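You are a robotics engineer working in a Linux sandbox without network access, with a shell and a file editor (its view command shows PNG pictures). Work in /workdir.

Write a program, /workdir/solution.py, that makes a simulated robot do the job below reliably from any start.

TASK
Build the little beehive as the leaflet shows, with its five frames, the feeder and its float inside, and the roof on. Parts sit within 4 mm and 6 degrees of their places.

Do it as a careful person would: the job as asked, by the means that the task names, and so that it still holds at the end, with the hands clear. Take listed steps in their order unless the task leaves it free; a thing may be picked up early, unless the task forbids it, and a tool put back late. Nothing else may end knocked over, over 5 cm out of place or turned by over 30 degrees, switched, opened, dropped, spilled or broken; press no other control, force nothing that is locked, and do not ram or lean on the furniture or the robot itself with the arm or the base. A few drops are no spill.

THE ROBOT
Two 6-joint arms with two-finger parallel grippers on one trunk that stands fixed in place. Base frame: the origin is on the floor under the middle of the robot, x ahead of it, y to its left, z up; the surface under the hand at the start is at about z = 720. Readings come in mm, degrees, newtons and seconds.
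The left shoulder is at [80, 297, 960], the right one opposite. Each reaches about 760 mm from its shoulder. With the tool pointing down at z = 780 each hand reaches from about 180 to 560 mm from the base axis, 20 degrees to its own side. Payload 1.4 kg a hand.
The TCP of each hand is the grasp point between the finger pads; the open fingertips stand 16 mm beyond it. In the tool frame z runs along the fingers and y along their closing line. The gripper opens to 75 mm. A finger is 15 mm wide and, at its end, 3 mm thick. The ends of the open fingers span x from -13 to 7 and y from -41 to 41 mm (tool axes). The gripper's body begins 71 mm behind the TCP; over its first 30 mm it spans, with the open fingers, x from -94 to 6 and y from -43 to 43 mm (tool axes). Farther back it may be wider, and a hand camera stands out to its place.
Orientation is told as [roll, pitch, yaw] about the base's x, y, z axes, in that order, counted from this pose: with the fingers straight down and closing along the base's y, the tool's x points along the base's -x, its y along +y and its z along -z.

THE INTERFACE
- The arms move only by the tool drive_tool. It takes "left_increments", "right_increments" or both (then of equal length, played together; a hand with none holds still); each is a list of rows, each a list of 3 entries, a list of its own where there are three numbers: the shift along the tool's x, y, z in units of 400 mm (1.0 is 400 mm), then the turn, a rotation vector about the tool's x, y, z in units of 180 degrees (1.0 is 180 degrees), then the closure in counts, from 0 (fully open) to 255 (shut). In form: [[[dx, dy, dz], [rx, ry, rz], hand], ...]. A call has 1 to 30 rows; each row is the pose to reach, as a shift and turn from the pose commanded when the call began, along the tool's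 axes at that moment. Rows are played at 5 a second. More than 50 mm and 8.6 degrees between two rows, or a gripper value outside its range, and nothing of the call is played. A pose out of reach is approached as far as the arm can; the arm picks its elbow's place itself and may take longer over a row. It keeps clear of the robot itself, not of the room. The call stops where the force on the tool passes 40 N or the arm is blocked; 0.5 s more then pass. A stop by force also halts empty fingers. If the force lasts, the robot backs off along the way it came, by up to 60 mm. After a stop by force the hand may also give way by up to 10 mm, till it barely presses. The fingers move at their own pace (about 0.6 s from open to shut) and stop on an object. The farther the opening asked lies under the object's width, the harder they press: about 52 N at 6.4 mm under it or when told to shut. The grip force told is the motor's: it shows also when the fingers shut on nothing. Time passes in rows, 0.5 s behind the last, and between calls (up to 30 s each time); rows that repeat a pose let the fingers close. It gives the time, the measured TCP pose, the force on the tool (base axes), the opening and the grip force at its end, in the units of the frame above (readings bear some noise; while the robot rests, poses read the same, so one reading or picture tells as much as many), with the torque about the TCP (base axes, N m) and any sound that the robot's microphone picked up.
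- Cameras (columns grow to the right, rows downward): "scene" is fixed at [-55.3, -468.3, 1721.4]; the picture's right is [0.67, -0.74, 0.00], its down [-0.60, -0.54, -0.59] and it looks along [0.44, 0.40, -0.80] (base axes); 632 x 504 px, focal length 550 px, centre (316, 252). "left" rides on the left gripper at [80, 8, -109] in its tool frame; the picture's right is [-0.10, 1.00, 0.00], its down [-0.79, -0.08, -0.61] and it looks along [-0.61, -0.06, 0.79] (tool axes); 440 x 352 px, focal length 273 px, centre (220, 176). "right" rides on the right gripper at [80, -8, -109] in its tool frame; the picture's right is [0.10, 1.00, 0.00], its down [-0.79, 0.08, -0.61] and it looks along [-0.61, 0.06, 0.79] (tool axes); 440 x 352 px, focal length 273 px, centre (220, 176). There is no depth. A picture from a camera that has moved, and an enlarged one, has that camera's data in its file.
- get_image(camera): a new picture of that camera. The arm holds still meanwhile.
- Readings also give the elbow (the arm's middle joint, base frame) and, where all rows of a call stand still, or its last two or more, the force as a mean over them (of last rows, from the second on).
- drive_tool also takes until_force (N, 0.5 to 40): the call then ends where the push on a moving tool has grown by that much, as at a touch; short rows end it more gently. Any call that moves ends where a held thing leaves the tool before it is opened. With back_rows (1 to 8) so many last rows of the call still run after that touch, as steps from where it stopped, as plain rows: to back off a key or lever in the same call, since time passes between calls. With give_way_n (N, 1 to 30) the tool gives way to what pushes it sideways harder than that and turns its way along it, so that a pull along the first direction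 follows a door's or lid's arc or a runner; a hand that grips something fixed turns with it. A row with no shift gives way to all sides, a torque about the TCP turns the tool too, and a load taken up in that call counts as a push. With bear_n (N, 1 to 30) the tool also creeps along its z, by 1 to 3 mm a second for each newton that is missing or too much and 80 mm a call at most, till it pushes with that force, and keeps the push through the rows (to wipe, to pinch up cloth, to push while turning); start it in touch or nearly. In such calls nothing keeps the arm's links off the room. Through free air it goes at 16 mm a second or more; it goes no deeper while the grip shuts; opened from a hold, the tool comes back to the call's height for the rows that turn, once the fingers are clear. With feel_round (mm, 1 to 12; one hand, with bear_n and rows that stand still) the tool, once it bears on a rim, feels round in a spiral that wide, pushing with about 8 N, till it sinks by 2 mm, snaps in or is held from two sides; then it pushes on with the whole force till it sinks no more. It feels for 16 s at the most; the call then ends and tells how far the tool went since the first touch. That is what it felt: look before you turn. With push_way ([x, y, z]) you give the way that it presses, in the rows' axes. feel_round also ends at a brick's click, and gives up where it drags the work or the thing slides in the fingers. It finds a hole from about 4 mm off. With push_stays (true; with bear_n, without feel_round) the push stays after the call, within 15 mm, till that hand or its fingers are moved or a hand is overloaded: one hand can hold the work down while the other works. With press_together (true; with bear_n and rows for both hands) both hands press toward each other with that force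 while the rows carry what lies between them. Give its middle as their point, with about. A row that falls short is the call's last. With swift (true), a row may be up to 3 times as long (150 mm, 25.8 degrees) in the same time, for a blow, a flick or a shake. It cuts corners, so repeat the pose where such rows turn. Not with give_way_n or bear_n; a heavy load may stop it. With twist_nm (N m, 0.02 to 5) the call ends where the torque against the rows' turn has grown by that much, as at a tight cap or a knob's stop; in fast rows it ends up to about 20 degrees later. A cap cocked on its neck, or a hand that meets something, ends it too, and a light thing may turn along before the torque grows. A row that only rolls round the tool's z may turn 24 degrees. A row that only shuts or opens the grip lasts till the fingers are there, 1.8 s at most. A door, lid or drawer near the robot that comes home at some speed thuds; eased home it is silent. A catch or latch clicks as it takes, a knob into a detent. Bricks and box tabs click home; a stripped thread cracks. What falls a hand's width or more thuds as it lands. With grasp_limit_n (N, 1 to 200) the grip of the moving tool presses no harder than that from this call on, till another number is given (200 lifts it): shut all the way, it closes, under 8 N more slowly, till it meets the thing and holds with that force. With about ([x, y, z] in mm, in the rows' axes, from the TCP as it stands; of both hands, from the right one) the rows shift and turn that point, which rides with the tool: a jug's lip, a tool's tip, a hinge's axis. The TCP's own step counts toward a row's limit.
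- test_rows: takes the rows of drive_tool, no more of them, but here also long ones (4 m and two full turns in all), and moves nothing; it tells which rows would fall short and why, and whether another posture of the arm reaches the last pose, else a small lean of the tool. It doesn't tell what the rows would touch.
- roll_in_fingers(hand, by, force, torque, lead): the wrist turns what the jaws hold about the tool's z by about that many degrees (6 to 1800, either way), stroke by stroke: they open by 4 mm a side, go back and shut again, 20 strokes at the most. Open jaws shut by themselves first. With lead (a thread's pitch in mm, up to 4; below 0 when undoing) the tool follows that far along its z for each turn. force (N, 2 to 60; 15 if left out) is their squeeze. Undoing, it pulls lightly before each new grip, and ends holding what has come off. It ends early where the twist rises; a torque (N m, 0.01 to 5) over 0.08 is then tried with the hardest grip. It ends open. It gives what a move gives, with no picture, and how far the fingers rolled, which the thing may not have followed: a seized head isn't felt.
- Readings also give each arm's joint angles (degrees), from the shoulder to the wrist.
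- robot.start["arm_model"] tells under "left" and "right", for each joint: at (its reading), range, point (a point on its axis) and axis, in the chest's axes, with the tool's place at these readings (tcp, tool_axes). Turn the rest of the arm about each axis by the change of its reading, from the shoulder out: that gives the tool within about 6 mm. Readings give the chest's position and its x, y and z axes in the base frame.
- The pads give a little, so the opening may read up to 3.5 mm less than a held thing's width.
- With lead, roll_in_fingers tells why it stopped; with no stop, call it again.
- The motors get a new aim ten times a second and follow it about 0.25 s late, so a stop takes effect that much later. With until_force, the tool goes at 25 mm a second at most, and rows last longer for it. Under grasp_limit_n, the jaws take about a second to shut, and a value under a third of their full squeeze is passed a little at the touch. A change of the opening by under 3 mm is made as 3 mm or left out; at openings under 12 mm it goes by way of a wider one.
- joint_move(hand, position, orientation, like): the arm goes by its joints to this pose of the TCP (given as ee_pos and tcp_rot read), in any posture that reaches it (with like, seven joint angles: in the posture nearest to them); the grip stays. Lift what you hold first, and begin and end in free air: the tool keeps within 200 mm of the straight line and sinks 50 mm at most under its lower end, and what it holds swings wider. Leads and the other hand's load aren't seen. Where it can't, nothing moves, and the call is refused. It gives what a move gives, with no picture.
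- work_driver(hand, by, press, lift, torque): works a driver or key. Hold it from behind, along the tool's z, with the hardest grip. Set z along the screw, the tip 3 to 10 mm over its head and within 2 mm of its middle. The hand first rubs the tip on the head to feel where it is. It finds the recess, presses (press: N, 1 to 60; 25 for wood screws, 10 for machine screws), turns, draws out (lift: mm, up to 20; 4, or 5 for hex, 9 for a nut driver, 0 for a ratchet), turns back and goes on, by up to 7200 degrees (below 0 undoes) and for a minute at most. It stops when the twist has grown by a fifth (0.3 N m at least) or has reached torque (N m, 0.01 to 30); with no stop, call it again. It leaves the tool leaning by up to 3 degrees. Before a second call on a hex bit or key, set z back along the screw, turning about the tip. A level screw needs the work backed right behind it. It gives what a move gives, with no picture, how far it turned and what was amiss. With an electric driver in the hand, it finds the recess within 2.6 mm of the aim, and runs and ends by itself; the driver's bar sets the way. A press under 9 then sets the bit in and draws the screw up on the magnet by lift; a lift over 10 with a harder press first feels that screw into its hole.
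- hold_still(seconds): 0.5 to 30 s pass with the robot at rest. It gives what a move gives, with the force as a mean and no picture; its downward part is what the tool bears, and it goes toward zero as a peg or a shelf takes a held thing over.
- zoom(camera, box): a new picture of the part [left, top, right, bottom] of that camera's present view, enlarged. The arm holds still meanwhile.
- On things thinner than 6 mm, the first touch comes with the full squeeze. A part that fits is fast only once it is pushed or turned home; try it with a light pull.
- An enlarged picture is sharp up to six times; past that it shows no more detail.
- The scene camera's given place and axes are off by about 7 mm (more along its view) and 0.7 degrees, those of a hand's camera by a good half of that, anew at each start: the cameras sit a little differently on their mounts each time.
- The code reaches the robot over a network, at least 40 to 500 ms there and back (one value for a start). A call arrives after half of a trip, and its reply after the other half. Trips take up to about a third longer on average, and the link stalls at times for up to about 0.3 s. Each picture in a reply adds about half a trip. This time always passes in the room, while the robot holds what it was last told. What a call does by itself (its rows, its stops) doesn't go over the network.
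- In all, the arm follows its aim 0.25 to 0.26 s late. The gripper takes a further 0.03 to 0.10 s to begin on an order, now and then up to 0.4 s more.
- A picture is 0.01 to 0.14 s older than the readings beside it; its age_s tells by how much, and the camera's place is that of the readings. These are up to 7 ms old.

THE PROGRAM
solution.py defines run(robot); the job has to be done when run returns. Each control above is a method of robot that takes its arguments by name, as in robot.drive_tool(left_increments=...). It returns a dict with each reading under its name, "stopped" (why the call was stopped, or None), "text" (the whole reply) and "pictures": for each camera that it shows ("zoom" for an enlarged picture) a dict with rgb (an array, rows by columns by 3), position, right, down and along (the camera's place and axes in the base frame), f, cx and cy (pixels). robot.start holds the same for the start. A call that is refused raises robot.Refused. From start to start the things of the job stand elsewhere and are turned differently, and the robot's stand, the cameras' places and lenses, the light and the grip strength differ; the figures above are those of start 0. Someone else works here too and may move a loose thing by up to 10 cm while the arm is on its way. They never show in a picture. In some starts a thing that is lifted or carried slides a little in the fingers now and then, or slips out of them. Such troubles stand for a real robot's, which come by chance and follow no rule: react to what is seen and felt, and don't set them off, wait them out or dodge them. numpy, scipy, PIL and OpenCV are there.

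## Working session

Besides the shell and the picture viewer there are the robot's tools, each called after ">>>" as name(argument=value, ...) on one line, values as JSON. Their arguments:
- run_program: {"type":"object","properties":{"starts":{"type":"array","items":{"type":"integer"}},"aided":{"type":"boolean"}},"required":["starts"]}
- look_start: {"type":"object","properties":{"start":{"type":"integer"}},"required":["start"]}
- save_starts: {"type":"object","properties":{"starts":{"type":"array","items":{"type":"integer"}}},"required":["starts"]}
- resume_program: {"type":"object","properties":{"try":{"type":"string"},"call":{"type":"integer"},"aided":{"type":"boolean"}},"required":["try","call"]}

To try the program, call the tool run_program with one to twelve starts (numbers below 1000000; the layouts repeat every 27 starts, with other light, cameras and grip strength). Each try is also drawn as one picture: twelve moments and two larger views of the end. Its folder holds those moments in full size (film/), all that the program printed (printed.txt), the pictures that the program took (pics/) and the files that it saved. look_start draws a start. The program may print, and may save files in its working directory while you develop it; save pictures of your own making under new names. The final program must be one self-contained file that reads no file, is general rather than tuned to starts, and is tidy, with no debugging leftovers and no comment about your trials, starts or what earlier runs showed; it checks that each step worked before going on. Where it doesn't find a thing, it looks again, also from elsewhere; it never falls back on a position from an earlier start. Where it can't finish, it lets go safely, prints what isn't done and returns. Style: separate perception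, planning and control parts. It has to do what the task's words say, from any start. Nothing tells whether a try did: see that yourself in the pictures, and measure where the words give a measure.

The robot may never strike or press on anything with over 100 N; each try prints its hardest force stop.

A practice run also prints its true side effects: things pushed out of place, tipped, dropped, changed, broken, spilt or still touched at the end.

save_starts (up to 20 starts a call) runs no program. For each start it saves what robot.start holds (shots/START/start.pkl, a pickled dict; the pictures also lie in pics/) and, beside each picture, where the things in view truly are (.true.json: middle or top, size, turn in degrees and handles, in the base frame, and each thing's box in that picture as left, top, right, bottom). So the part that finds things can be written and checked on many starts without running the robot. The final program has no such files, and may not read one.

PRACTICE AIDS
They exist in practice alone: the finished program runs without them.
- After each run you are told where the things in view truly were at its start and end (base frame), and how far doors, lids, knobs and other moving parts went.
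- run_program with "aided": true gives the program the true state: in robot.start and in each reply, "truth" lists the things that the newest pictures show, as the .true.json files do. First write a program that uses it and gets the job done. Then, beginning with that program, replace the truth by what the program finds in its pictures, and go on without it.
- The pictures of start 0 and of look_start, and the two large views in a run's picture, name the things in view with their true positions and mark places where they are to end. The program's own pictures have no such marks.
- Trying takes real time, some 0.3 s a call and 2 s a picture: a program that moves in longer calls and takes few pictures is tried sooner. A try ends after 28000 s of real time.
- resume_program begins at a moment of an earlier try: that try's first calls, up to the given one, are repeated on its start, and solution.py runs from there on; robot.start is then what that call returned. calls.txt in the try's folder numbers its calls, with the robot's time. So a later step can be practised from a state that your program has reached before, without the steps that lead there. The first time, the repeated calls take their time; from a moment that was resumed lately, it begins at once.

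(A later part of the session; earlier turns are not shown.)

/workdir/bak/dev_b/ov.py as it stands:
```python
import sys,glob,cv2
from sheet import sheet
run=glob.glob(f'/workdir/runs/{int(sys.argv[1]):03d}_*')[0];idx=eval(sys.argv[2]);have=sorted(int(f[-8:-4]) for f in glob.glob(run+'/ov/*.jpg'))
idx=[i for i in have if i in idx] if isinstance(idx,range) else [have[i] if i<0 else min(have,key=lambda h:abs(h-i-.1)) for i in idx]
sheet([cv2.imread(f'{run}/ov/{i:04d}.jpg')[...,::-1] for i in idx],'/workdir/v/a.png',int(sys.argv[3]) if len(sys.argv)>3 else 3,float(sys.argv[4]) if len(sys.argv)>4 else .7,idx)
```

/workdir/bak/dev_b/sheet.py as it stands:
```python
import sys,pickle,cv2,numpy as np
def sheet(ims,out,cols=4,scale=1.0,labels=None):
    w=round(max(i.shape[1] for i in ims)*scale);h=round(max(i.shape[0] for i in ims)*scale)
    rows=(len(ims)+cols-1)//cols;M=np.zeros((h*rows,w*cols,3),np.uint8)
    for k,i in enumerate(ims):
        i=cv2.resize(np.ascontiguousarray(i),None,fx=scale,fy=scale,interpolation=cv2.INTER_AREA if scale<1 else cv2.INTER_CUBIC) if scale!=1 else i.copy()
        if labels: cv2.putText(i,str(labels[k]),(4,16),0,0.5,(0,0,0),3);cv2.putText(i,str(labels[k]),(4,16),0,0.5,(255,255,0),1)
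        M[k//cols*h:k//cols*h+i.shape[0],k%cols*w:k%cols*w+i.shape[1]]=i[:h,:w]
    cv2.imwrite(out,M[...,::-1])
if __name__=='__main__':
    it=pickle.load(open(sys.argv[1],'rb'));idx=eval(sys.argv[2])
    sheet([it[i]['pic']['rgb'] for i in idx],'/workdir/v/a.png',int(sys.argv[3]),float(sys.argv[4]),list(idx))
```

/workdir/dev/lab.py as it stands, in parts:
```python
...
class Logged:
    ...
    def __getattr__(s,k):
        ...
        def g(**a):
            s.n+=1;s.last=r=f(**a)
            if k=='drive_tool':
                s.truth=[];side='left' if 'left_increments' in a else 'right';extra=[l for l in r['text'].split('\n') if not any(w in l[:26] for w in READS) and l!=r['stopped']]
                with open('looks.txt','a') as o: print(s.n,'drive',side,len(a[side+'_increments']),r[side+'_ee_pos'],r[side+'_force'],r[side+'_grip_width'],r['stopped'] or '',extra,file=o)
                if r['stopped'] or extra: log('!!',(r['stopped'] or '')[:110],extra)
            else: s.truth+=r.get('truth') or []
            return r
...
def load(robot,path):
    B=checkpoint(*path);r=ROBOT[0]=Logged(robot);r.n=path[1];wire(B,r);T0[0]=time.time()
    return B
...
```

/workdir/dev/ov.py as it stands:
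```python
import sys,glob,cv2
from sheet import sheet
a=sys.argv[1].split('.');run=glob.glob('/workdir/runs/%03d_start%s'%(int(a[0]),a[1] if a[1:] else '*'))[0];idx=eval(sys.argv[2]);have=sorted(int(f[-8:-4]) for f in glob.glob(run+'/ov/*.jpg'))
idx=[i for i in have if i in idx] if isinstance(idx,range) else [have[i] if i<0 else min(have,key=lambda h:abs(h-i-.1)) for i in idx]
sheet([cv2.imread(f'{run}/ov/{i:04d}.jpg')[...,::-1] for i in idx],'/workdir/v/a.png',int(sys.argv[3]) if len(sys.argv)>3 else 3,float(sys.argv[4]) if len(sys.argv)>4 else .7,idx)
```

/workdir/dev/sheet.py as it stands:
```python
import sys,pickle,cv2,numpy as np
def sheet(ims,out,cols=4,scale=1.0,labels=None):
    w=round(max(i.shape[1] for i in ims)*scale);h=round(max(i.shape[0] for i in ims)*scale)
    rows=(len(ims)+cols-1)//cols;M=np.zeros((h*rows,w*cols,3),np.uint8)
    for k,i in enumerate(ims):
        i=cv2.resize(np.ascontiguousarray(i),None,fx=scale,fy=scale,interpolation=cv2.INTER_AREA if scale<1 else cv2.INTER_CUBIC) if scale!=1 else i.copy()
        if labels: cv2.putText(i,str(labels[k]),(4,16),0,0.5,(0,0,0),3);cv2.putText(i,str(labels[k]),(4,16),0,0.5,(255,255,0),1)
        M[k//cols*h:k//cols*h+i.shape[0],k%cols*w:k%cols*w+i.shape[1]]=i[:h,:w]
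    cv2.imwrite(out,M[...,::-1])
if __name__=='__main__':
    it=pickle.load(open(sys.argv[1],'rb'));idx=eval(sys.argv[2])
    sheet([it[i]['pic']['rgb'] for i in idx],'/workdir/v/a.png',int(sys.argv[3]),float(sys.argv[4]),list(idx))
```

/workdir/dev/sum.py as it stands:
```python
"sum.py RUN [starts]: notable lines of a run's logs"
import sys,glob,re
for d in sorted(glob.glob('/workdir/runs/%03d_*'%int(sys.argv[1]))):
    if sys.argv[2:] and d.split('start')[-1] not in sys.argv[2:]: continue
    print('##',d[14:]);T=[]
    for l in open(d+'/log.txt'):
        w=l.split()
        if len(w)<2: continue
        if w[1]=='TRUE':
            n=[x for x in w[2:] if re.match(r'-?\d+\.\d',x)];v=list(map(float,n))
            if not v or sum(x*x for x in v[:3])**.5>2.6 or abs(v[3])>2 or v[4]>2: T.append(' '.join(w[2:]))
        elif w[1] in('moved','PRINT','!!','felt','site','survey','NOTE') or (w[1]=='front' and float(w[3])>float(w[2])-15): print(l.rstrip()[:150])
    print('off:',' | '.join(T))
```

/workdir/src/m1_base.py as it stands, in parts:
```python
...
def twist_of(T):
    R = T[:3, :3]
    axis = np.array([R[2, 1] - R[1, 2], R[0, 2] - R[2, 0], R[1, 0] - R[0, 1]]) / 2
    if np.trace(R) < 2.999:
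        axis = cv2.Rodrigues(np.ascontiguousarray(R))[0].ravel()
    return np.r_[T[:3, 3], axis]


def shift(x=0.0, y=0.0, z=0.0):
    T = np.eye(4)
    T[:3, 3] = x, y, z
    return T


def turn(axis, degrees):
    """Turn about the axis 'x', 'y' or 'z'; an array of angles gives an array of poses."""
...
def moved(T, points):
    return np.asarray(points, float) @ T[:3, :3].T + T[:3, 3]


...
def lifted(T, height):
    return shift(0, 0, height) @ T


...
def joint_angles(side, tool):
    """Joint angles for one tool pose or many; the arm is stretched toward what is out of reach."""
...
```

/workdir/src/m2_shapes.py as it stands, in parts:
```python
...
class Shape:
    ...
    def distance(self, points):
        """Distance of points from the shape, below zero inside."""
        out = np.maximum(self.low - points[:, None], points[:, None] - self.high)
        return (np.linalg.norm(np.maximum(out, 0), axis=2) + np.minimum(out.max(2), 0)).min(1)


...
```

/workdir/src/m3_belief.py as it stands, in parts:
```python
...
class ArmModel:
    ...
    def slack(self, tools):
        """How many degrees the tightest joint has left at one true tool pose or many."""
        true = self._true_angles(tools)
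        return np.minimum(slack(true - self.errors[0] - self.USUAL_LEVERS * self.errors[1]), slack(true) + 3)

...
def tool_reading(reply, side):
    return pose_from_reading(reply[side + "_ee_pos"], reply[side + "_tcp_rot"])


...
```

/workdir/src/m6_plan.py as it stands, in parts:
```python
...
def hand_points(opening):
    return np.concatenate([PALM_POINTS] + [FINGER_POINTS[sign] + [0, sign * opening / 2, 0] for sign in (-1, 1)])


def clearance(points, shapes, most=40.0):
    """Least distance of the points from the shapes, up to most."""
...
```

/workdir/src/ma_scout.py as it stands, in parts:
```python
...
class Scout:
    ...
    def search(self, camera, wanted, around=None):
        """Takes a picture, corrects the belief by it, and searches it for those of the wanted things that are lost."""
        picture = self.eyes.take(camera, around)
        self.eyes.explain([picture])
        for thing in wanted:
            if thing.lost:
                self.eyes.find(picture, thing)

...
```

>>> run_program(starts=[5,7,8,10,11,12,13,2], aided=true)

```text
start 5: the program ran to its end; ended at 417 s after 269 calls; force stops 0; side effects: none; picture: runs/024_start5/film.png
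truly, at the start (base frame, mm): hive floor middle [293.0, 14.0, 785.0], turned -86.0 degrees; hive end wall middle [375.0, 380.0, 785.0], turned -90.0 degrees; hive end wall middle [375.0, 343.0, 785.0], turned -90.0 degrees; hive front wall middle [375.0, 299.0, 785.0], turned 0.0 degrees; hive back wall middle [375.0, 246.0, 785.0], turned 0.0 degrees; notched runner middle [375.0, 203.0, 743.0], turned 0.0 degrees; notched runner middle [375.0, 170.0, 743.0], turned 0.0 degrees; comb frame middle [405.0, -172.0, 774.0], turned -90.0 degrees; comb frame middle [405.0, -212.0, 774.0], turned -90.0 degrees; comb frame middle [405.0, -252.0, 774.0], turned -90.0 degrees; comb frame middle [405.0, -292.0, 774.0], turned -90.0 degrees; comb frame middle [405.0, -332.0, 774.0], turned -90.0 degrees; syrup feeder middle [405.0, -372.0, 774.0], turned -90.0 degrees; entrance block middle [193.0, 360.0, 735.0], turned -31.0 degrees; crown board middle [442.0, 559.0, 734.0], turned -117.0 degrees; feed hole cork middle [489.0, -77.0, 732.0], turned -171.0 degrees
truly, at the end (base frame, mm): hive floor middle [321.0, 19.0, 785.0], turned 86.0 degrees; hive end wall middle [297.0, -86.0, 792.0], turned 86.0 degrees; hive end wall middle [307.0, 127.0, 792.0], turned 86.0 degrees; hive front wall middle [371.0, 15.0, 792.0], turned -94.0 degrees; hive back wall middle [233.0, 26.0, 792.0], turned 86.0 degrees; notched runner middle [375.0, 203.0, 743.0], turned 0.0 degrees; notched runner middle [375.0, 170.0, 743.0], turned 0.0 degrees; comb frame middle [405.0, -172.0, 774.0], turned -90.0 degrees; comb frame middle [405.0, -212.0, 774.0], turned -90.0 degrees; comb frame middle [405.0, -252.0, 774.0], turned -90.0 degrees; comb frame middle [405.0, -292.0, 774.0],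 turned -90.0 degrees; comb frame middle [405.0, -332.0, 774.0], turned -90.0 degrees; syrup feeder middle [405.0, -372.0, 774.0], turned -90.0 degrees; entrance block middle [193.0, 360.0, 735.0], turned -31.0 degrees; crown board middle [442.0, 559.0, 734.0], turned -117.0 degrees; feed hole cork middle [489.0, -77.0, 732.0], turned -171.0 degrees
266 FAILED entrance block Trouble('no way to set the entrance block aside')

start 7: the program ran to its end; ended at 917 s after 696 calls; force stops 0; side effects: none; picture: runs/024_start7/film.png
truly, at the start (base frame, mm): hive floor middle [465.0, -10.0, 785.0], turned 178.0 degrees; hive end wall middle [475.0, 380.0, 785.0], turned -90.0 degrees; hive end wall middle [475.0, 343.0, 785.0], turned -90.0 degrees; hive front wall middle [475.0, 299.0, 785.0], turned 0.0 degrees; hive back wall middle [475.0, 246.0, 785.0], turned 0.0 degrees; notched runner middle [475.0, 203.0, 743.0], turned 0.0 degrees; notched runner middle [475.0, 170.0, 743.0], turned 0.0 degrees; comb frame middle [505.0, -172.0, 774.0], turned -90.0 degrees; comb frame middle [505.0, -212.0, 774.0], turned -90.0 degrees; comb frame middle [505.0, -252.0, 774.0], turned -90.0 degrees; comb frame middle [505.0, -292.0, 774.0], turned -90.0 degrees; comb frame middle [505.0, -332.0, 774.0], turned -90.0 degrees; syrup feeder middle [505.0, -372.0, 774.0], turned -90.0 degrees; feeder float middle [285.0, 4.0, 726.0], turned -7.0 degrees; entrance block middle [296.0, 374.0, 735.0], turned 107.0 degrees; crown board middle [500.0, 566.0, 734.0], turned -52.0 degrees
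truly, at the end (base frame, mm): hive floor middle [340.0, 24.0, 785.0], turned -172.0 degrees; hive end wall middle [238.0, -10.0, 792.0], turned -172.0 degrees; hive front wall middle [335.0, 74.0, 792.0], turned 8.0 degrees; comb frame middle [331.0, 4.0, 794.0], turned 8.0 degrees; entrance block middle [331.0, 91.0, 750.0], turned 8.0 degrees; crown board middle [345.0, 7.0, 859.0], turned -172.0 degrees; hive roof middle [344.0, 7.0, 867.0], turned -172.0 degrees
done

start 8: the program ran to its end; ended at 239 s after 99 calls; force stops 0; side effects: none; picture: runs/024_start8/film.png
truly, at the start (base frame, mm): hive floor middle [400.0, 49.0, 785.0], turned -100.0 degrees; hive end wall middle [375.0, 430.0, 785.0], turned -90.0 degrees; hive end wall middle [375.0, 393.0, 785.0], turned -90.0 degrees; hive front wall middle [375.0, 349.0, 785.0], turned 0.0 degrees; hive back wall middle [375.0, 296.0, 785.0], turned 0.0 degrees; notched runner middle [375.0, 253.0, 743.0], turned 0.0 degrees; notched runner middle [375.0, 220.0, 743.0], turned 0.0 degrees; comb frame middle [405.0, -122.0, 774.0], turned -90.0 degrees; comb frame middle [405.0, -162.0, 774.0], turned -90.0 degrees; comb frame middle [405.0, -202.0, 774.0], turned -90.0 degrees; comb frame middle [405.0, -242.0, 774.0], turned -90.0 degrees; comb frame middle [405.0, -282.0, 774.0], turned -90.0 degrees; syrup feeder middle [405.0, -322.0, 774.0], turned -90.0 degrees; feeder float middle [215.0, -296.0, 726.0], turned -119.0 degrees; crown board middle [373.0, 632.0, 734.0], turned 35.0 degrees; hive roof middle [261.0, -518.0, 754.0], turned 100.0 degrees
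truly, at the end (base frame, mm): hive floor middle [400.0, 49.0, 785.0], turned -100.0 degrees; hive end wall middle [375.0, 430.0, 785.0], turned -90.0 degrees; hive end wall middle [375.0, 393.0, 785.0], turned -90.0 degrees; hive front wall middle [375.0, 349.0, 785.0], turned 0.0 degrees; hive back wall middle [375.0, 296.0, 785.0], turned 0.0 degrees; notched runner middle [375.0, 253.0, 743.0], turned 0.0 degrees; notched runner middle [375.0, 220.0, 743.0], turned 0.0 degrees; comb frame middle [405.0, -122.0, 774.0], turned -90.0 degrees; comb frame middle [405.0, -162.0, 774.0], turned -90.0 degrees; comb frame middle [405.0, -202.0, 774.0], turned -90.0 degrees; comb frame middle [405.0, -242.0, 774.0], turned -90.0 degrees; comb frame middle [405.0, -282.0, 774.0], turned -90.0 degrees; syrup feeder middle [405.0, -322.0, 774.0], turned -90.0 degrees; feeder float middle [215.0, -296.0, 726.0], turned -119.0 degrees; crown board middle [373.0, 632.0, 734.0], turned 35.0 degrees; hive roof middle [261.0, -518.0, 754.0], turned 100.0 degrees
96 FAILED end wall 1 Trouble('no way to set the cork aside')

start 10: the program ran to its end; ended at 378 s after 240 calls; force stops 0; side effects: none; picture: runs/024_start10/film.png
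truly, at the start (base frame, mm): hive floor middle [520.0, 43.0, 785.0], turned -83.0 degrees; hive end wall middle [525.0, 430.0, 785.0], turned -90.0 degrees; hive end wall middle [525.0, 393.0, 785.0], turned -90.0 degrees; hive front wall middle [525.0, 349.0, 785.0], turned 0.0 degrees; hive back wall middle [525.0, 296.0, 785.0], turned 0.0 degrees; notched runner middle [525.0, 253.0, 743.0], turned 0.0 degrees; notched runner middle [525.0, 220.0, 743.0], turned 0.0 degrees; comb frame middle [555.0, -122.0, 774.0], turned -90.0 degrees; comb frame middle [555.0, -162.0, 774.0], turned -90.0 degrees; comb frame middle [555.0, -202.0, 774.0], turned -90.0 degrees; comb frame middle [555.0, -242.0, 774.0], turned -90.0 degrees; comb frame middle [555.0, -282.0, 774.0], turned -90.0 degrees; syrup feeder middle [555.0, -322.0, 774.0], turned -90.0 degrees; feeder float middle [335.0, -220.0, 726.0], turned -25.0 degrees; entrance block middle [321.0, 324.0, 735.0], turned 87.0 degrees; crown board middle [456.0, 598.0, 734.0], turned 8.0 degrees
truly, at the end (base frame, mm): hive floor middle [400.0, 38.0, 785.0], turned -170.0 degrees; hive end wall middle [509.0, 38.0, 792.0], turned -170.0 degrees; hive end wall middle [300.0, -1.0, 792.0], turned -170.0 degrees; hive front wall middle [524.0, 350.0, 785.0], turned 0.0 degrees; hive back wall middle [418.0, -49.0, 792.0], turned -170.0 degrees; notched runner middle [525.0, 253.0, 743.0], turned 0.0 degrees; notched runner middle [525.0, 220.0, 743.0], turned 0.0 degrees; comb frame middle [555.0, -122.0, 774.0], turned -90.0 degrees; comb frame middle [555.0, -162.0, 774.0], turned -90.0 degrees; comb frame middle [555.0, -202.0, 774.0], turned -90.0 degrees; comb frame middle [555.0, -242.0, 774.0],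 turned -90.0 degrees; comb frame middle [555.0, -282.0, 774.0], turned -90.0 degrees; syrup feeder middle [555.0, -322.0, 774.0], turned -90.0 degrees; feeder float middle [335.0, -220.0, 726.0], turned -25.0 degrees; entrance block middle [321.0, 324.0, 735.0], turned 87.0 degrees; crown board middle [456.0, 598.0, 734.0], turned 8.0 degrees
237 FAILED front wall Dropped('the front wall has slipped out of the fingers')

start 11: the program ran to its end; ended at 1246 s after 682 calls; force stops 0; side effects: none; picture: runs/024_start11/film.png
truly, at the start (base frame, mm): hive floor middle [451.0, 100.0, 785.0], turned -95.0 degrees; hive end wall middle [475.0, 480.0, 785.0], turned -90.0 degrees; hive end wall middle [475.0, 443.0, 785.0], turned -90.0 degrees; hive front wall middle [475.0, 399.0, 785.0], turned 0.0 degrees; hive back wall middle [475.0, 346.0, 785.0], turned 0.0 degrees; notched runner middle [475.0, 303.0, 743.0], turned 0.0 degrees; notched runner middle [475.0, 270.0, 743.0], turned 0.0 degrees; comb frame middle [505.0, -72.0, 774.0], turned -90.0 degrees; comb frame middle [505.0, -112.0, 774.0], turned -90.0 degrees; comb frame middle [505.0, -152.0, 774.0], turned -90.0 degrees; comb frame middle [505.0, -192.0, 774.0], turned -90.0 degrees; comb frame middle [505.0, -232.0, 774.0], turned -90.0 degrees; syrup feeder middle [505.0, -272.0, 774.0], turned -90.0 degrees; feeder float middle [378.0, -124.0, 726.0], turned -169.0 degrees; entrance block middle [276.0, 157.0, 735.0], turned 50.0 degrees; crown board middle [458.0, 654.0, 734.0], turned 38.0 degrees
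truly, at the end (base frame, mm): hive floor middle [352.0, 75.0, 785.0], turned -105.0 degrees; hive end wall middle [399.0, 172.0, 792.0], turned -105.0 degrees; hive front wall middle [303.0, 89.0, 792.0], turned 75.0 degrees; entrance block middle [286.0, 92.0, 750.0], turned -105.0 degrees; crown board middle [372.0, 69.0, 859.0], turned -105.0 degrees; feed hole cork middle [372.0, 69.0, 858.0], turned 57.0 degrees; hive roof middle [372.0, 69.0, 867.0], turned -105.0 degrees
done

start 12: the program ran to its end; ended at 748 s after 520 calls; force stops 0; side effects: none; picture: runs/024_start12/film.png
truly, at the start (base frame, mm): hive floor middle [371.0, 152.0, 785.0], turned -18.0 degrees; hive end wall middle [425.0, 530.0, 785.0], turned -90.0 degrees; hive end wall middle [425.0, 493.0, 785.0], turned -90.0 degrees; hive front wall middle [425.0, 449.0, 785.0], turned 0.0 degrees; hive back wall middle [425.0, 396.0, 785.0], turned 0.0 degrees; notched runner middle [425.0, 353.0, 743.0], turned 0.0 degrees; notched runner middle [425.0, 320.0, 743.0], turned 0.0 degrees; comb frame middle [455.0, -22.0, 774.0], turned -90.0 degrees; comb frame middle [455.0, -62.0, 774.0], turned -90.0 degrees; comb frame middle [455.0, -102.0, 774.0], turned -90.0 degrees; comb frame middle [455.0, -142.0, 774.0], turned -90.0 degrees; comb frame middle [455.0, -182.0, 774.0], turned -90.0 degrees; syrup feeder middle [455.0, -222.0, 774.0], turned -90.0 degrees; feeder float middle [319.0, -147.0, 726.0], turned -91.0 degrees; entrance block middle [255.0, 539.0, 735.0], turned 88.0 degrees; crown board middle [415.0, 719.0, 734.0], turned 64.0 degrees
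truly, at the end (base frame, mm): hive floor middle [327.0, 161.0, 785.0], turned -145.0 degrees; hive end wall middle [426.0, 205.0, 792.0], turned -145.0 degrees; hive end wall middle [252.0, 85.0, 792.0], turned -145.0 degrees; hive front wall middle [299.0, 203.0, 792.0], turned 35.0 degrees; hive back wall middle [377.0, 89.0, 792.0], turned -145.0 degrees; notched runner middle [303.0, 198.0, 828.0], turned 35.0 degrees; notched runner middle [374.0, 93.0, 828.0], turned 35.0 degrees; comb frame middle [401.0, 188.0, 794.0], turned -146.0 degrees; comb frame middle [376.0, 172.0, 794.0], turned -146.0 degrees; comb frame middle [352.0, 153.0, 794.0], turned -146.0 degrees; comb frame middle [326.0, 138.0, 794.0], turned 34.0 degrees; comb frame middle [302.0, 121.0, 794.0], turned 34.0 degrees; syrup feeder middle [451.0, -222.0, 780.0], turned -89.0 degrees; feeder float middle [319.0, -147.0, 726.0], turned -91.0 degrees; entrance block middle [288.0, 217.0, 750.0], turned 35.0 degrees; crown board middle [415.0, 719.0, 734.0], turned 64.0 degrees
517 FAILED feeder Dropped('the feeder has slipped out of the fingers')

start 13: the program ran to its end; ended at 461 s after 264 calls; force stops 0; side effects: none; picture: runs/024_start13/film.png
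truly, at the start (base frame, mm): hive floor middle [353.0, 139.0, 785.0], turned -88.0 degrees; hive end wall middle [375.0, 530.0, 785.0], turned -90.0 degrees; hive end wall middle [375.0, 493.0, 785.0], turned -90.0 degrees; hive front wall middle [375.0, 449.0, 785.0], turned 0.0 degrees; hive back wall middle [375.0, 396.0, 785.0], turned 0.0 degrees; notched runner middle [375.0, 353.0, 743.0], turned 0.0 degrees; notched runner middle [375.0, 320.0, 743.0], turned 0.0 degrees; comb frame middle [405.0, -22.0, 774.0], turned -90.0 degrees; comb frame middle [405.0, -62.0, 774.0], turned -90.0 degrees; comb frame middle [405.0, -102.0, 774.0], turned -90.0 degrees; comb frame middle [405.0, -142.0, 774.0], turned -90.0 degrees; comb frame middle [405.0, -182.0, 774.0], turned -90.0 degrees; syrup feeder middle [405.0, -222.0, 774.0], turned -90.0 degrees; feeder float middle [262.0, -97.0, 726.0], turned -138.0 degrees; entrance block middle [205.0, 145.0, 735.0], turned 99.0 degrees; crown board middle [331.0, 718.0, 734.0], turned 96.0 degrees
truly, at the end (base frame, mm): hive floor middle [368.0, 140.0, 785.0], turned -97.0 degrees; hive end wall middle [402.0, 242.0, 792.0], turned -97.0 degrees; hive end wall middle [375.0, 32.0, 792.0], turned -97.0 degrees; hive front wall middle [317.0, 145.0, 792.0], turned 83.0 degrees; hive back wall middle [456.0, 127.0, 792.0], turned -97.0 degrees; notched runner middle [375.0, 353.0, 743.0], turned 0.0 degrees; notched runner middle [375.0, 320.0, 743.0], turned 0.0 degrees; comb frame middle [405.0, -22.0, 774.0], turned -90.0 degrees; comb frame middle [405.0, -62.0, 774.0], turned -90.0 degrees; comb frame middle [405.0, -102.0, 774.0], turned -90.0 degrees; comb frame middle [405.0, -142.0, 774.0], turned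 -90.0 degrees; comb frame middle [405.0, -182.0, 774.0], turned -90.0 degrees; syrup feeder middle [405.0, -222.0, 774.0], turned -90.0 degrees; feeder float middle [262.0, -97.0, 726.0], turned -138.0 degrees; entrance block middle [205.0, 145.0, 735.0], turned 99.0 degrees; crown board middle [331.0, 718.0, 734.0], turned 96.0 degrees
261 FAILED entrance block Trouble('no clear way for the right hand')

start 2: the program ran to its end; ended at 1081 s after 718 calls; force stops 0; side effects: none; picture: runs/024_start2/film.png
truly, at the start (base frame, mm): hive floor middle [441.0, 185.0, 785.0], turned 97.0 degrees; hive end wall middle [475.0, 580.0, 785.0], turned -90.0 degrees; hive end wall middle [475.0, 543.0, 785.0], turned -90.0 degrees; hive front wall middle [475.0, 500.0, 785.0], turned 0.0 degrees; hive back wall middle [475.0, 447.0, 785.0], turned 0.0 degrees; notched runner middle [475.0, 403.0, 743.0], turned 0.0 degrees; notched runner middle [475.0, 370.0, 743.0], turned 0.0 degrees; comb frame middle [505.0, 28.0, 774.0], turned -90.0 degrees; comb frame middle [505.0, -12.0, 774.0], turned -90.0 degrees; comb frame middle [505.0, -52.0, 774.0], turned -90.0 degrees; comb frame middle [505.0, -92.0, 774.0], turned -90.0 degrees; comb frame middle [505.0, -132.0, 774.0], turned -90.0 degrees; syrup feeder middle [505.0, -172.0, 774.0], turned -90.0 degrees; feeder float middle [291.0, -266.0, 726.0], turned 158.0 degrees; entrance block middle [291.0, 600.0, 735.0], turned 76.0 degrees; crown board middle [513.0, 765.0, 734.0], turned 152.0 degrees
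truly, at the end (base frame, mm): hive floor middle [351.0, 185.0, 785.0], turned -88.0 degrees; hive end wall middle [375.0, 79.0, 792.0], turned -88.0 degrees; hive front wall middle [301.0, 185.0, 792.0], turned 92.0 degrees; entrance block middle [283.0, 184.0, 750.0], turned -88.0 degrees; crown board middle [370.0, 186.0, 859.0], turned 92.0 degrees; feed hole cork middle [370.0, 186.0, 858.0], turned -77.0 degrees; hive roof middle [370.0, 187.0, 867.0], turned 92.0 degrees
220 the front wall won't go home
done
```

```bash
cd /workdir; python3 dev/sum.py 24; grep -c "def travel" src/mb_build.py
```

```text
## 024_start10
56 survey floor 3/-1; wall rack 3/-0; runner rack 3/-0; frame rack 3/-0; crown board 1/-0; entrance block 2/0; float 3/-0;
56 site 7 446.1 44.0 -83.67254039083029 ['cork']
209 site 10 417.9 19.0 -173.44740381563568 []
237 !! stopped in row 8 (left hand): the held thing left the tool; the commanded pose is now the measured one []
off: 
## 024_start11
51 front 82.0 69.3
56 survey floor 4/-0; wall rack 4/0; runner rack 4/-0; frame rack 4/-0; crown board 4/-0; entrance block 4/0; float 4/0;
56 site 10 368.6 66.4 -105.42743296884021 ['entrance block']
248 !!  ["left hand out of reach, approached as far as the arm can: row 4 (row 4: the arm would meet the robot's body; short by 9.0 mm and 0.0 degrees
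306 !!  ['the left tool went since the first touch: [-1.5, -0.4, -4.1]']
308 felt 1.3 0.4 -0.1 1.6 -1.0 -0.2
577 site 1 417.5 54.1 -107.43583504960431 []
off: end wall 1 -0.4 3.1 -0.2 1.0 0.0 | entrance block 0.0 -3.2 7.3 1.0 28.0 | float 1.0 2.3 0.6 -3.0 0.0 | cork None | roof None
## 024_start12
47 front 72.8 58.1
56 survey floor 4/-0; wall rack 6/-0; runner rack 5/-1; frame rack 4/-1; crown board 7/-1; entrance block 6/-0; float 3/-0;
56 site 14 333.8 146.5 -148.23043913725448 []
517 !! stopped in row 8 (right hand): the held thing left the tool; the commanded pose is now the measured one []
off: runner 2 -1.6 1.1 0.1 0.0 6.0
## 024_start13
70 survey floor 6/-0; wall rack 5/-0; runner rack 6/-0; frame rack 6/-0; crown board 5/0; entrance block 6/0; float 6/0;
70 site 2 381.4 140.9 -98.2868672320409 []
off: 
## 024_start2
52 front 87.0 73.2
52 survey floor 5/-0; wall rack 5/-0; runner rack 5/-0; frame rack 4/-0; crown board 6/-0; entrance block 6/-0; float 2/-0;
52 site 18 382.3 181.8 -93.21286818181507 []
212 !!  ['the left tool went since the first touch: [0.2, 0.7, -0.5]']
215 !!  ['the left tool went since the first touch: [0.2, -0.2, -1.3]']
218 !!  ['the left tool went since the first touch: [0.2, -0.3, -1.1]']
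220 PRINT the front wall won't go home
246 !!  ['the left tool went since the first touch: [0.4, 3.7, -0.8]']
485 site 2 437.4 181.1 -89.37309945050634 []
597 site 1 451.7 181.0 -92.68267610558848 []
off: end wall 2 0.5 2.6 -0.2 0.0 0.0 | cork None | roof None
## 024_start5
67 survey floor 14/-0; wall rack 13/-1; runner rack 13/-1; frame rack 16/-1; crown board 11/-0; entrance block 11/-1; cork 16/-11;
67 site 1 300.2 7.7 -86.38063794607079 []
193 site 21 281.9 21.3 83.58900177223788 []
266 site 1 287.5 18.0 85.79193797101738 []
off: 
## 024_start7
66 survey floor 6/1; wall rack 8/0; runner rack 7/0; frame rack 7/0; crown board 9/-0; entrance block 8/0; float 7/0;
66 site 10 325.0 4.9 -171.33478962901526 ['float']
589 site 1 331.2 30.5 -174.37430604309012 []
649 !! stopped in row 1 (right hand): it sank and bears again, or is held from two sides; the commanded pose is now t ['the right tool went since the 
651 felt -0.0 0.4 -1.1 0.5 -0.1 0.0
off: entrance block -0.4 2.7 0.3 0.0 0.0 | frame 3 -2.6 -0.5 1.3 0.0 0.0 | frame 4 -3.2 0.4 0.3 0.0 0.0 | frame 5 -2.9 0.2 0.3 0.0 0.0 | feeder -2.8 -1.0 0.2 0.0 0.0 | float -2.9 -2.0 0.6 0.0 0.0 | cork -1.5 -0.7 0.5 -18.0 0.0 | roof None
## 024_start8
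96 survey floor 5/-0; wall rack 5/-0; runner rack 6/-0; frame rack 6/-0; crown board 5/0; roof 5/0; float 6/-0;
96 site 2 399.7 49.4 -100.12286911500817 ['cork']
off: 
0
```

```bash
cd /workdir; grep drive runs/024_start10/looks.txt | tail -6 | cut -c1-200; echo; grep drive runs/024_start12/looks.txt | tail -5 | cut -c1-200; echo; python3 dev/tl.py 24.10 "front wall" 200 300 base;  python3 dev/tl.py 24.12 "syrup" 490 600 base; for s in 2 5 7 8 10 11 12 13; do echo $s $(grep "in hand" runs/024_start$s/log.txt | awk '{m=0; for(i=5;i<=10;i++){v=$i<0?-$i:$i; if(v>m)m=v}; printf "%.1f ", m}'); done; ls runs/024_start12
```

```text
229 drive left 2 [513.2, 359.8, 867.4] [1.1, 0.0, 1.6] 27.9  []
230 drive left 5 [515.6, 361.1, 840.3] [0.0, 0.0, 2.2] 27.9  []
232 drive left 4 [515.4, 359.9, 839.8] [-0.7, -0.7, 1.7] 27.9  []
234 drive left 4 [516.4, 358.3, 838.4] [-0.2, 0.3, 1.3] 27.9  []
236 drive left 3 [516.4, 359.3, 838.0] [1.0, 0.4, 3.0] 9.4  []
237 drive left 8 [517.8, 359.6, 875.9] [-0.8, 1.1, -3.0] 0.0 stopped in row 8 (left hand): the held thing left the tool; the commanded pose is now the measured one []

511 drive right 2 [444.9, -221.9, 846.1] [0.2, -0.5, 2.1] 33.8  []
512 drive right 5 [443.7, -221.5, 821.4] [0.0, -1.3, 2.7] 33.8  []
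514 drive right 4 [444.2, -219.3, 821.9] [-0.6, -0.6, 1.5] 33.8  []
516 drive right 3 [444.5, -220.3, 822.0] [-0.9, -1.5, -0.3] 21.2  []
517 drive right 8 [443.6, -221.2, 861.1] [0.0, 0.2, -2.6] 0.0 stopped in row 8 (right hand): the held thing left the tool; the commanded pose is now the measured one []

24.10 202:(525 349 785 y0 t0)
24.12 491:(455 -222 774 y-90 t0) 518:(451 -222 780 y-89 t6)
2 1.1 1.3 0.4 0.2 1.0 1.2 0.4 1.4 1.3 2.4 1.3 2.0 1.3 0.6 0.5 1.0 1.8
5 0.4 0.5 0.7 0.4
7 1.2 0.7 0.3 0.8 0.9 0.8 1.1 0.6 0.9 0.7 0.3 1.0 1.1 1.0 0.4 1.1 1.2 2.9
8
10 1.6 1.8 1.4 1.1
11 0.4 1.1 0.9 1.4 0.5 0.2 1.3 0.6 1.0 1.1 0.5 1.7 0.8 1.0 0.8 1.1 0.5 1.0
12 0.7 1.5 1.5 0.8 0.8 0.7 1.0 1.5 0.6 1.5 0.9 1.0
13 0.3 0.5 1.1 1.3
calls.txt
cp0.pkl
cp104.pkl
cp149.pkl
cp190.pkl
cp219.pkl
cp244.pkl
cp279.pkl
cp305.pkl
cp337.pkl
cp375.pkl
cp415.pkl
cp468.pkl
cp507.pkl
cp517.pkl
cp56.pkl
film
film.png
log.txt
looks.txt
ops.bin
ov
pics
printed.txt
solution.py
```

```bash
cd /workdir; python3 dev/ov.py 24.12 "[-3,-2,-1]" 3 0.7; cp v/a.png v/b.png; python3 dev/ov.py 24.10 "[-3,-2,-1]" 3 0.7; python3 - <<'E'
import cv2,numpy as np
a=cv2.imread('/workdir/v/a.png');b=cv2.imread('/workdir/v/b.png');w=min(a.shape[1],b.shape[1]);cv2.imwrite('/workdir/v/a.png',np.vstack([a[:,:w],b[:,:w]]))
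E
```

```text
(no output)
```

View /workdir/v/a.png

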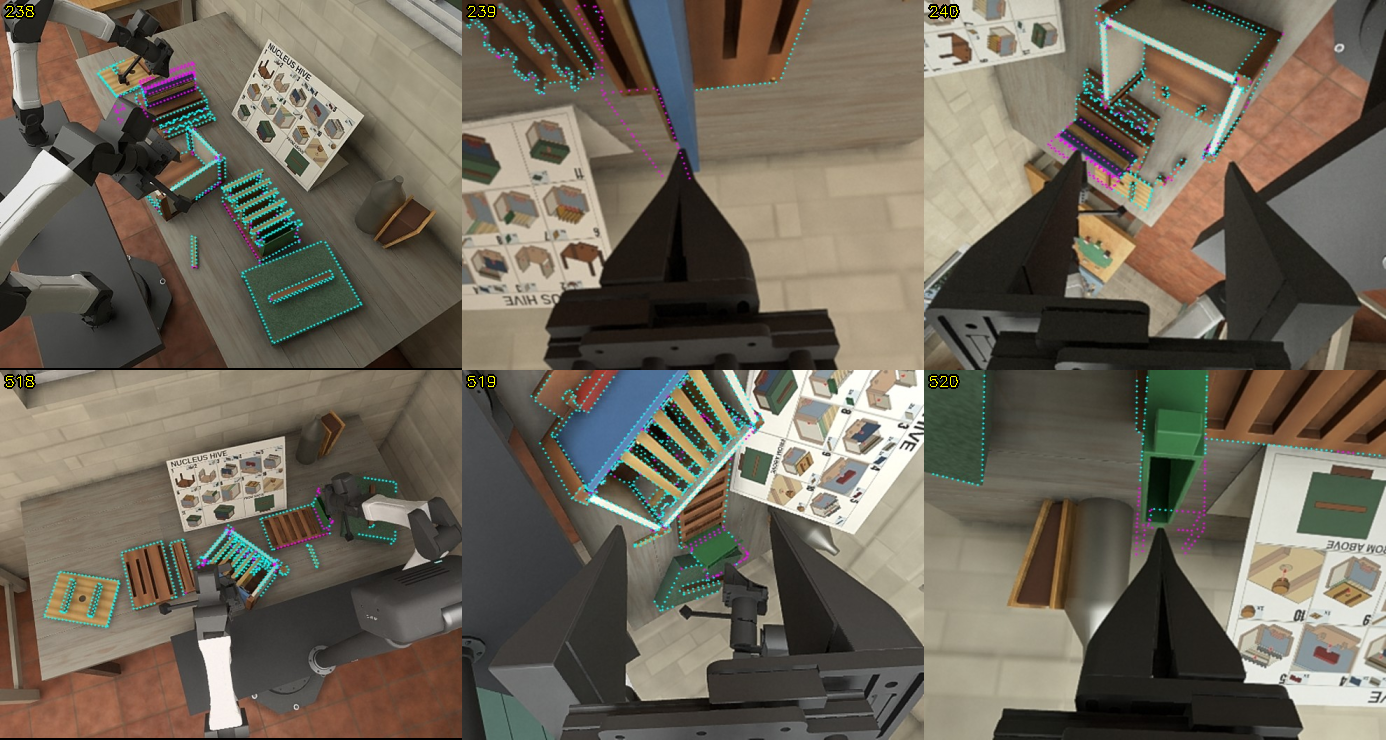

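```bash
cd /workdir; cat dev/t7.py dev/par.sh; grep -h "robot's body" runs/02[34]*/looks.txt | cut -c1-420; grep -B12 "FAILED\|Trouble" runs/024_start13/log.txt | head -40 | cut -c1-170
```

```text
from dbg import *
from m8_site import *
def setup(st):
    d=pickle.load(open(f'/workdir/shots/{st}/start.pkl','rb'));b=Belief(d);init_truth(b,st)
    for s in SIDES: b.arms[s].reading=PARKED[s];b.arms[s].refresh()
    return b
S={s.name:s for s in STEPS}
if 0:
  for st in range(14):
    b=setup(st);out=[]
    for s in STEPS:
        t=b.things[s.name]
        if t.lost: continue
        g=list(grasps_at_hand(b,s));m=max([x[2].max() for x in g],default=-99)
        if m<10:
            raw=max(slack_over(a,t.pose@s.grips.tools,HOVER).max() for a in b.arms.values())
            out.append(f'{s.name} {t.pose[:2,3].round()} {yaw_of(t.pose):.0f} best {m:.0f} raw {raw:.0f};')
    print(st,*out)
  print(PARKED['left'])
def blame(b,sp,tool):
    pts=sp.points(tool);names={id(t.shape):t.name for t in b.things.values()};names.update({id(TRUNK):'trunk',id(BACKDROP):'backdrop',id(TABLE_TOP[0]):'table'})
    r,n,(sh,T)=min(((clearance(pts,[f],30),names[id(f[0])],f) for f in sp.fixed),key=lambda x:x[0])
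    k=sh.distance(moved(inv(T),pts)).argmin();return '%s %.1f at %s'%(n,r,moved(inv(tool),pts[k]).round())
def why(b,thing,grips,targets,stroke,n=4):
    O=[]
    for side,free,slack,costs in grasps_at_hand(b,thing,grips):
        for t,pose in enumerate(targets):
            both=np.minimum(slack,slack_at(b.arms[side],pose,grips.held[free],stroke));O+=[(ease(s)-c,side,g,t) for s,c,g in zip(both,costs,free) if s>2]
    print(thing.name,'options',len(O))
    if not O:
        for side,arm in b.arms.items():
            s=slack_over(arm,thing.pose@grips.open,HOVER);sp=Space(b,side,grips.opening).alone()
            R=sorted(((min(sp.room(thing.pose@grips.open[k],10),clearance(moved(thing.pose@grips.open[k],sp.hand),[(TRUNK,np.eye(4))],20)-7),k) for k in np.nonzero(s>2)[0]),reverse=True)
            print(side,'best slack',s.max().round(1))
            for r,k in R[:n]: print('  ',side,k,s[k].round(),round(r,1),blame(b,sp,thing.pose@grips.open[k]))
    for e,side,g,t in sorted(O,reverse=True)[:n]:
        goal=targets[t]@grips.held[g];start=lifted(thing.pose@grips.open[g],HOVER);sp=Space(b,side,grips.width,thing,grips.held[g]).alone()
        print('  ',round(e),side,g,'goal:',blame(b,Space(b,side,grips.width+2,ignore=[thing]).alone(),goal),'| hover',blame(b,sp,targets[t]@shift(0,0,stroke)@grips.held[g]),'| start',blame(b,sp,start))
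def case(st,site,name):
    b=setup(st);fl=b.things['floor'];fl.local=on_table(*site)
    for s in STEPS:
        if s.name==name: break
        if not b.things[s.name].lost: b.put(b.things[s.name],fl,s.place,spread(.1,.1))
    return b,b.things[name],s
export OMP_NUM_THREADS=1 OPENBLAS_NUM_THREADS=1
timeout 550 python3 $1 "list($2)[::2]" > /tmp/a.txt 2>&1 &
timeout 550 python3 $1 "list($2)[1::2]" > /tmp/b.txt 2>&1; wait; cat /tmp/a.txt /tmp/b.txt
589 drive left 5 [222.0, -66.1, 783.4] [-0.3, 0.3, 1.5] 49.7  ["left hand out of reach, approached as far as the arm can: row 1 (row 1: the arm would meet the robot's body; short by 11.0 mm and 0.0 degrees)"]
591 drive left 5 [222.0, -66.0, 783.4] [-1.4, 0.4, 1.3] 49.7  ["left hand out of reach, approached as far as the arm can: row 1 (row 1: the arm would meet the robot's body; short by 12.0 mm and 1.0 degrees)"]
593 drive left 5 [222.0, -65.9, 783.3] [-0.5, 0.7, 1.9] 49.7  ["left hand out of reach, approached as far as the arm can: row 1 (row 1: the arm would meet the robot's body; short by 11.0 mm and 1.0 degrees)"]
248 drive left 19 [259.7, 99.7, 801.3] [0.3, 0.5, 1.7] 0.0  ["left hand out of reach, approached as far as the arm can: row 4 (row 4: the arm would meet the robot's body; short by 9.0 mm and 0.0 degrees)"]
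    return self.install(STEPS[k])
           ~~~~~~~~~~~~^^^^^^^^^^
  File "/workdir/src/mb_build.py", line 245, in install
    self.take(hand, thing, step.grips, plan.grip)
    ~~~~~~~~~^^^^^^^^^^^^^^^^^^^^^^^^^^^^^^^^^^^^
  File "/workdir/src/mb_build.py", line 94, in take
    self.reach(hand, thing, grips.open[grip], grips.opening)
    ~~~~~~~~~~^^^^^^^^^^^^^^^^^^^^^^^^^^^^^^^^^^^^^^^^^^^^^^
  File "/workdir/src/mb_build.py", line 78, in reach
    hand.travel(lifted(thing.pose @ tool, HOVER))
    ~~~~~~~~~~~^^^^^^^^^^^^^^^^^^^^^^^^^^^^^^^^^^
  File "/workdir/src/m9_hand.py", line 94, in travel
    raise Trouble(f"no clear way for the {self.side} hand")
m9_hand.Trouble: no clear way for the right hand
```

```bash
cd /workdir; cat > dev/probe.py <<'E'
from lab import *
def probe(robot,n=60):
    rng=np.random.default_rng(1);out=[]
    for side in SIDES:
        cur=tool_reading(robot.start,side);sg=1 if side=='left' else -1
        for it in range(n):
            while True:
                R=turn('z',rng.uniform(-180,180))@turn('x',rng.uniform(-25,25))@turn('y',-rng.uniform(-30,45))@DOWN
                y=sg*rng.uniform(-120,560);z=rng.uniform(730,850)
                xs=np.arange(380,140,-4.);T=np.array([shift(x,y,z)@R for x in xs]);s=slack(joint_angles(side,T))
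                hp=hand_points(40);c=np.array([clearance(moved(t,hp),[(TRUNK,np.eye(4))],60) for t in T[::2]]).repeat(2)[:len(T)]
                k=np.nonzero(c<-3)[0]
                if len(k) and c[0]>45 and s[:k[0]+1].min()>4 and slack(joint_angles(side,lifted(T[0],100)))>3: break
            way=[lifted(T[0],100),T[0]]+list(T[np.nonzero(c<45)[0][0]:k[0]+1])[-26:]
            tws=[twist_of(inv(cur)@t) for t in way];rows=[[(t[:3]/400).tolist(),(t[3:]/np.pi).tolist(),120] for t in tws]
            try: r=robot.test_rows(**{side+'_increments':rows})['text']
            except robot.Refused as e: r='refused '+str(e)
            out.append((side,way,r))
    pickle.dump(out,open('probe.pkl','wb'))
    for o in out[:3]: print(o[2][:700])
E
cp solution.py /tmp/sol_main.py; cat > solution.py <<'E'
import sys; sys.path.insert(0,'/workdir/dev')
from probe import *
def run(robot): probe(robot,150)
E
```

```text
(no output)
```

>>> run_program(starts=[0], aided=true)

```text
start 0: the program ran to its end; ended at 43 s after 300 calls; force stops 0; side effects: none; picture: runs/025_start0/film.png
truly, at the start (base frame, mm): hive floor middle [484.0, 206.0, 785.0], turned 179.0 degrees; hive end wall middle [475.0, 543.0, 785.0], turned -90.0 degrees; hive front wall middle [475.0, 499.0, 785.0], turned 0.0 degrees; hive back wall middle [475.0, 446.0, 785.0], turned 0.0 degrees; notched runner middle [475.0, 403.0, 743.0], turned 0.0 degrees; notched runner middle [475.0, 370.0, 743.0], turned 0.0 degrees; comb frame middle [505.0, 28.0, 774.0], turned -90.0 degrees; comb frame middle [505.0, -12.0, 774.0], turned -90.0 degrees; comb frame middle [505.0, -52.0, 774.0], turned -90.0 degrees; comb frame middle [505.0, -92.0, 774.0], turned -90.0 degrees; comb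 frame middle [505.0, -132.0, 774.0], turned -90.0 degrees; syrup feeder middle [505.0, -172.0, 774.0], turned -90.0 degrees; feeder float middle [348.0, -11.0, 726.0], turned -3.0 degrees; entrance block middle [309.0, 352.0, 735.0], turned -97.0 degrees; crown board middle [557.0, 755.0, 734.0], turned 158.0 degrees; feed hole cork middle [317.0, 80.0, 732.0], turned 24.0 degrees
truly, at the end (base frame, mm): hive floor middle [484.0, 206.0, 785.0], turned 179.0 degrees; hive end wall middle [475.0, 543.0, 785.0], turned -90.0 degrees; hive front wall middle [475.0, 499.0, 785.0], turned 0.0 degrees; hive back wall middle [475.0, 446.0, 785.0], turned 0.0 degrees; notched runner middle [475.0, 403.0, 743.0], turned 0.0 degrees; notched runner middle [475.0, 370.0, 743.0], turned 0.0 degrees; comb frame middle [505.0, 28.0, 774.0], turned -90.0 degrees; comb frame middle [505.0, -12.0, 774.0], turned -90.0 degrees; comb frame middle [505.0, -52.0, 774.0], turned -90.0 degrees; comb frame middle [505.0, -92.0, 774.0], turned -90.0 degrees; comb frame middle [505.0, -132.0, 774.0], turned -90.0 degrees; syrup feeder middle [505.0, -172.0, 774.0], turned -90.0 degrees; feeder float middle [348.0, -11.0, 726.0], turned -3.0 degrees; entrance block middle [309.0, 352.0, 735.0], turned -97.0 degrees; crown board middle [557.0, 755.0, 734.0], turned 158.0 degrees; feed hole cork middle [317.0, 80.0, 732.0], turned 24.0 degrees
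left hand would fall short: row 17 (row 17: the arm would meet the robot's body; short by 4.0 mm and 0.0 degrees; no clear posture reaches the last pose from here; it does with the tool turned by [-13.0, 7.0, 0.0] degrees about the base axes)
left hand would fall short: row 11, 12, 13, 14, 15 (row 11: the arm would meet the robot's body; short by 6.0 mm and 0.0 degrees; no clear posture reaches the last pose from here; it does with the tool turned by [-22.0, 21.0, -1.0] degrees about the base axes)
every row is in reach
```

```bash
cd /workdir; cp /tmp/sol_main.py solution.py; cat > dev/probe2.py <<'E'
from lab import *
import re
D=pickle.load(open('/workdir/runs/025_start0/probe.pkl','rb'));S=[]
hp=hand_points(40)
for side,way,r in D:
    m=re.search(r"row (\d+): the arm would meet the robot's body; short by ([\d.]+) mm",r)
    if m: 
        k=int(m[1])-1;T=shift(min(float(m[2]),5) if k>2 else float(m[2]))@way[k];S.append((side,T,1))
    elif 'every' in r: S.append((side,way[-1],0))
    else: print(r[:150])
pickle.dump(S,open('/tmp/S.pkl','wb'))
rows=[]
for side,T,hit in S:
    P=moved(T,hp);d=TRUNK.distance(P);k=d.argmin();rows.append((hit,d[k],*hp[k],*P[k]))
R=np.array(rows);print(len(R),R[:,0].sum())
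H=R[R[:,0]==1];print(np.percentile(H[:,1],[0,5,25,50,75,90,95,100]))
for h in H[np.argsort(-H[:,1])][:25]: print(h[1:].round())
print('free');
for h in R[R[:,0]==0][::5]: print(h[1:].round())
E
cd dev; python3 probe2.py
```

```text
right hand would fall short: row 1, 2, 24, 25, 26, 27 (row 1: the arm would meet the other arm; short by 7.0 mm and 2.0 degrees; no clear posture reac
299 217.0
[-6.96 -3.34  1.15  8.49 12.43 14.93 15.57 18.18]
[ 18. -49. -50. -59. 173. 442. 838.]
[  18.  -49.   50.  -71.  176. -438.  806.]
[ 17. -49.  50. -59. 177. 431. 795.]
[  17.  -49.  -50.  -59.  177. -431.  794.]
[  16.    6.  -31.  -12.  177. -388.  860.]
[ 16.   6.  50. -59. 177. -60. 795.]
[  16.   -5.  -50.  -71.  177. -432.  804.]
[ 16.  -5.  50. -59. 177. 425. 826.]
[ 16.   6. -49. -45. 177. -74. 816.]
[ 16.   6. -49. -52. 176. 133. 793.]
[ 16.   6.  49. -45. 177. 313. 825.]
[ 16. -60.  49. -45. 167. 443. 802.]
[ 15. -16.  43. -36. 172. 436. 867.]
[ 15.   6.  49. -45. 176. 417. 810.]
[ 15. -94. -49. -45. 176. 297. 857.]
[ 15.   6. -50. -71. 176. 231. 847.]
[ 15.   6. -50. -71. 176. 422. 809.]
[  15.    6.   49.  -52.  175. -435.  794.]
[  15.  -94.   50.  -71.  176. -121.  829.]
[ 15. -94. -50. -71. 176. 239. 850.]
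[ 15.   6. -50. -71. 176. 176. 831.]
[ 15.   6. -49. -52. 176. 121. 861.]
[ 15. -72. -50. -71. 176. -31. 861.]
[  15.  -83.   49.  -45.  176. -425.  816.]
[ 15. -94. -49. -45. 176.  22. 852.]
free
[  -4.  102.    8. -103.  157.   86.  856.]
[  -3.  102.  -24. -103.  158.   -9.  851.]
[  -3.  102.    8. -138.  157.  415.  799.]
[  -3.  102.    8. -103.  154.  424.  857.]
[ -10.  102.  -24. -103.  151.   18.  850.]
[  -7.  102.  -24. -138.  154.  421.  808.]
[  -4.  102.  -24. -120.  106.  346.  906.]
[ -3.   9. -44. -76. 158. 424. 844.]
[  -3.  102.   24. -103.  158. -193.  849.]
[  -5.  102.  -24. -138.  156. -215.  808.]
[  -8.  102.  -24. -103.  150. -153.  852.]
[  -4.  102.  -24. -138.  157. -351.  821.]
[  -4.   85.  -24. -103.  155. -405.  856.]
[ -10. -150.   36. -130.  151. -131.  850.]
[ -10.  102.  -24. -138.  151. -142.  829.]
[  -4.  102.   24. -103.  150.  -19.  856.]
[  -3.  102.   24. -138.  107. -345.  934.]
```

```bash
cd /workdir; cat > dev/probe3.py <<'E'
from lab import *
from scipy.optimize import least_squares
S=pickle.load(open('/tmp/S.pkl','rb'));T=np.array([s[1] for s in S]);hit=np.array([s[2] for s in S])==1
def clear(p,plat):
    # p: rows of capsules (x0,y0,z0,x1,y1,z1,r), mirrored in y
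    t=np.linspace(0,1,9)[:,None]
    C=np.concatenate([c[:3]+t*(c[3:6]-c[:3]) for c in p]);r=np.repeat(p[:,6],9);C=np.r_[C,C*[1,-1,1]];r=np.r_[r,r]
    P=C@T[:,:3,:3].transpose(0,2,1)+T[:,None,:3,3]
    lo,hi=np.array([-80,-plat[0],plat[1]]),np.array([161,plat[0],plat[2]])
    o=np.maximum(lo-P,P-hi);d=np.linalg.norm(np.maximum(o,0),axis=2)+np.minimum(o.max(2),0)
    return (d-r).min(1)
p0=np.array([[-80,40,-60,0,40,-60,24],[0,22,10,0,40,-50,12],[-10,22,10,-60,40,-50,12],[-44,0,-100,-44,0,-200,45],[-100,0,-165,-120,0,-165,40.]])
def res(v):
    c=clear(v[3:].reshape(-1,7),v[:3]);return np.r_[np.where(hit,c,np.minimum(c,0)),0.03*(v-v0)]
v0=np.r_[428,796,860,p0.ravel()]
r=least_squares(res,v0,loss='soft_l1',f_scale=2,max_nfev=150);print(r.x[:3],'\n',r.x[3:].reshape(-1,7).round())
c=clear(r.x[3:].reshape(-1,7),r.x[:3]);print(np.percentile(c[hit],[0,2,10,50,90,98,100]),np.sort(c[~hit])[:6])
E
cd dev; OMP_NUM_THREADS=1 python3 probe3.py
```

```text
[428.89 794.64 857.58] 
 [[ -92.   62.  -57.   97.   16. -127.    5.]
 [   0.   31.   22.    1.   57.  -62.   10.]
 [  -0.   22.   11.  -60.   54.  -58.   14.]
 [ -44.    1. -100.  -27.    2. -199.   27.]
 [-100.    0. -165. -118.    0. -168.   37.]]
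[-9.31 -4.16 -1.74  0.11  2.36  8.86 17.28] [-11.72 -10.18  -6.32  -3.66  -2.82  -2.42]
```

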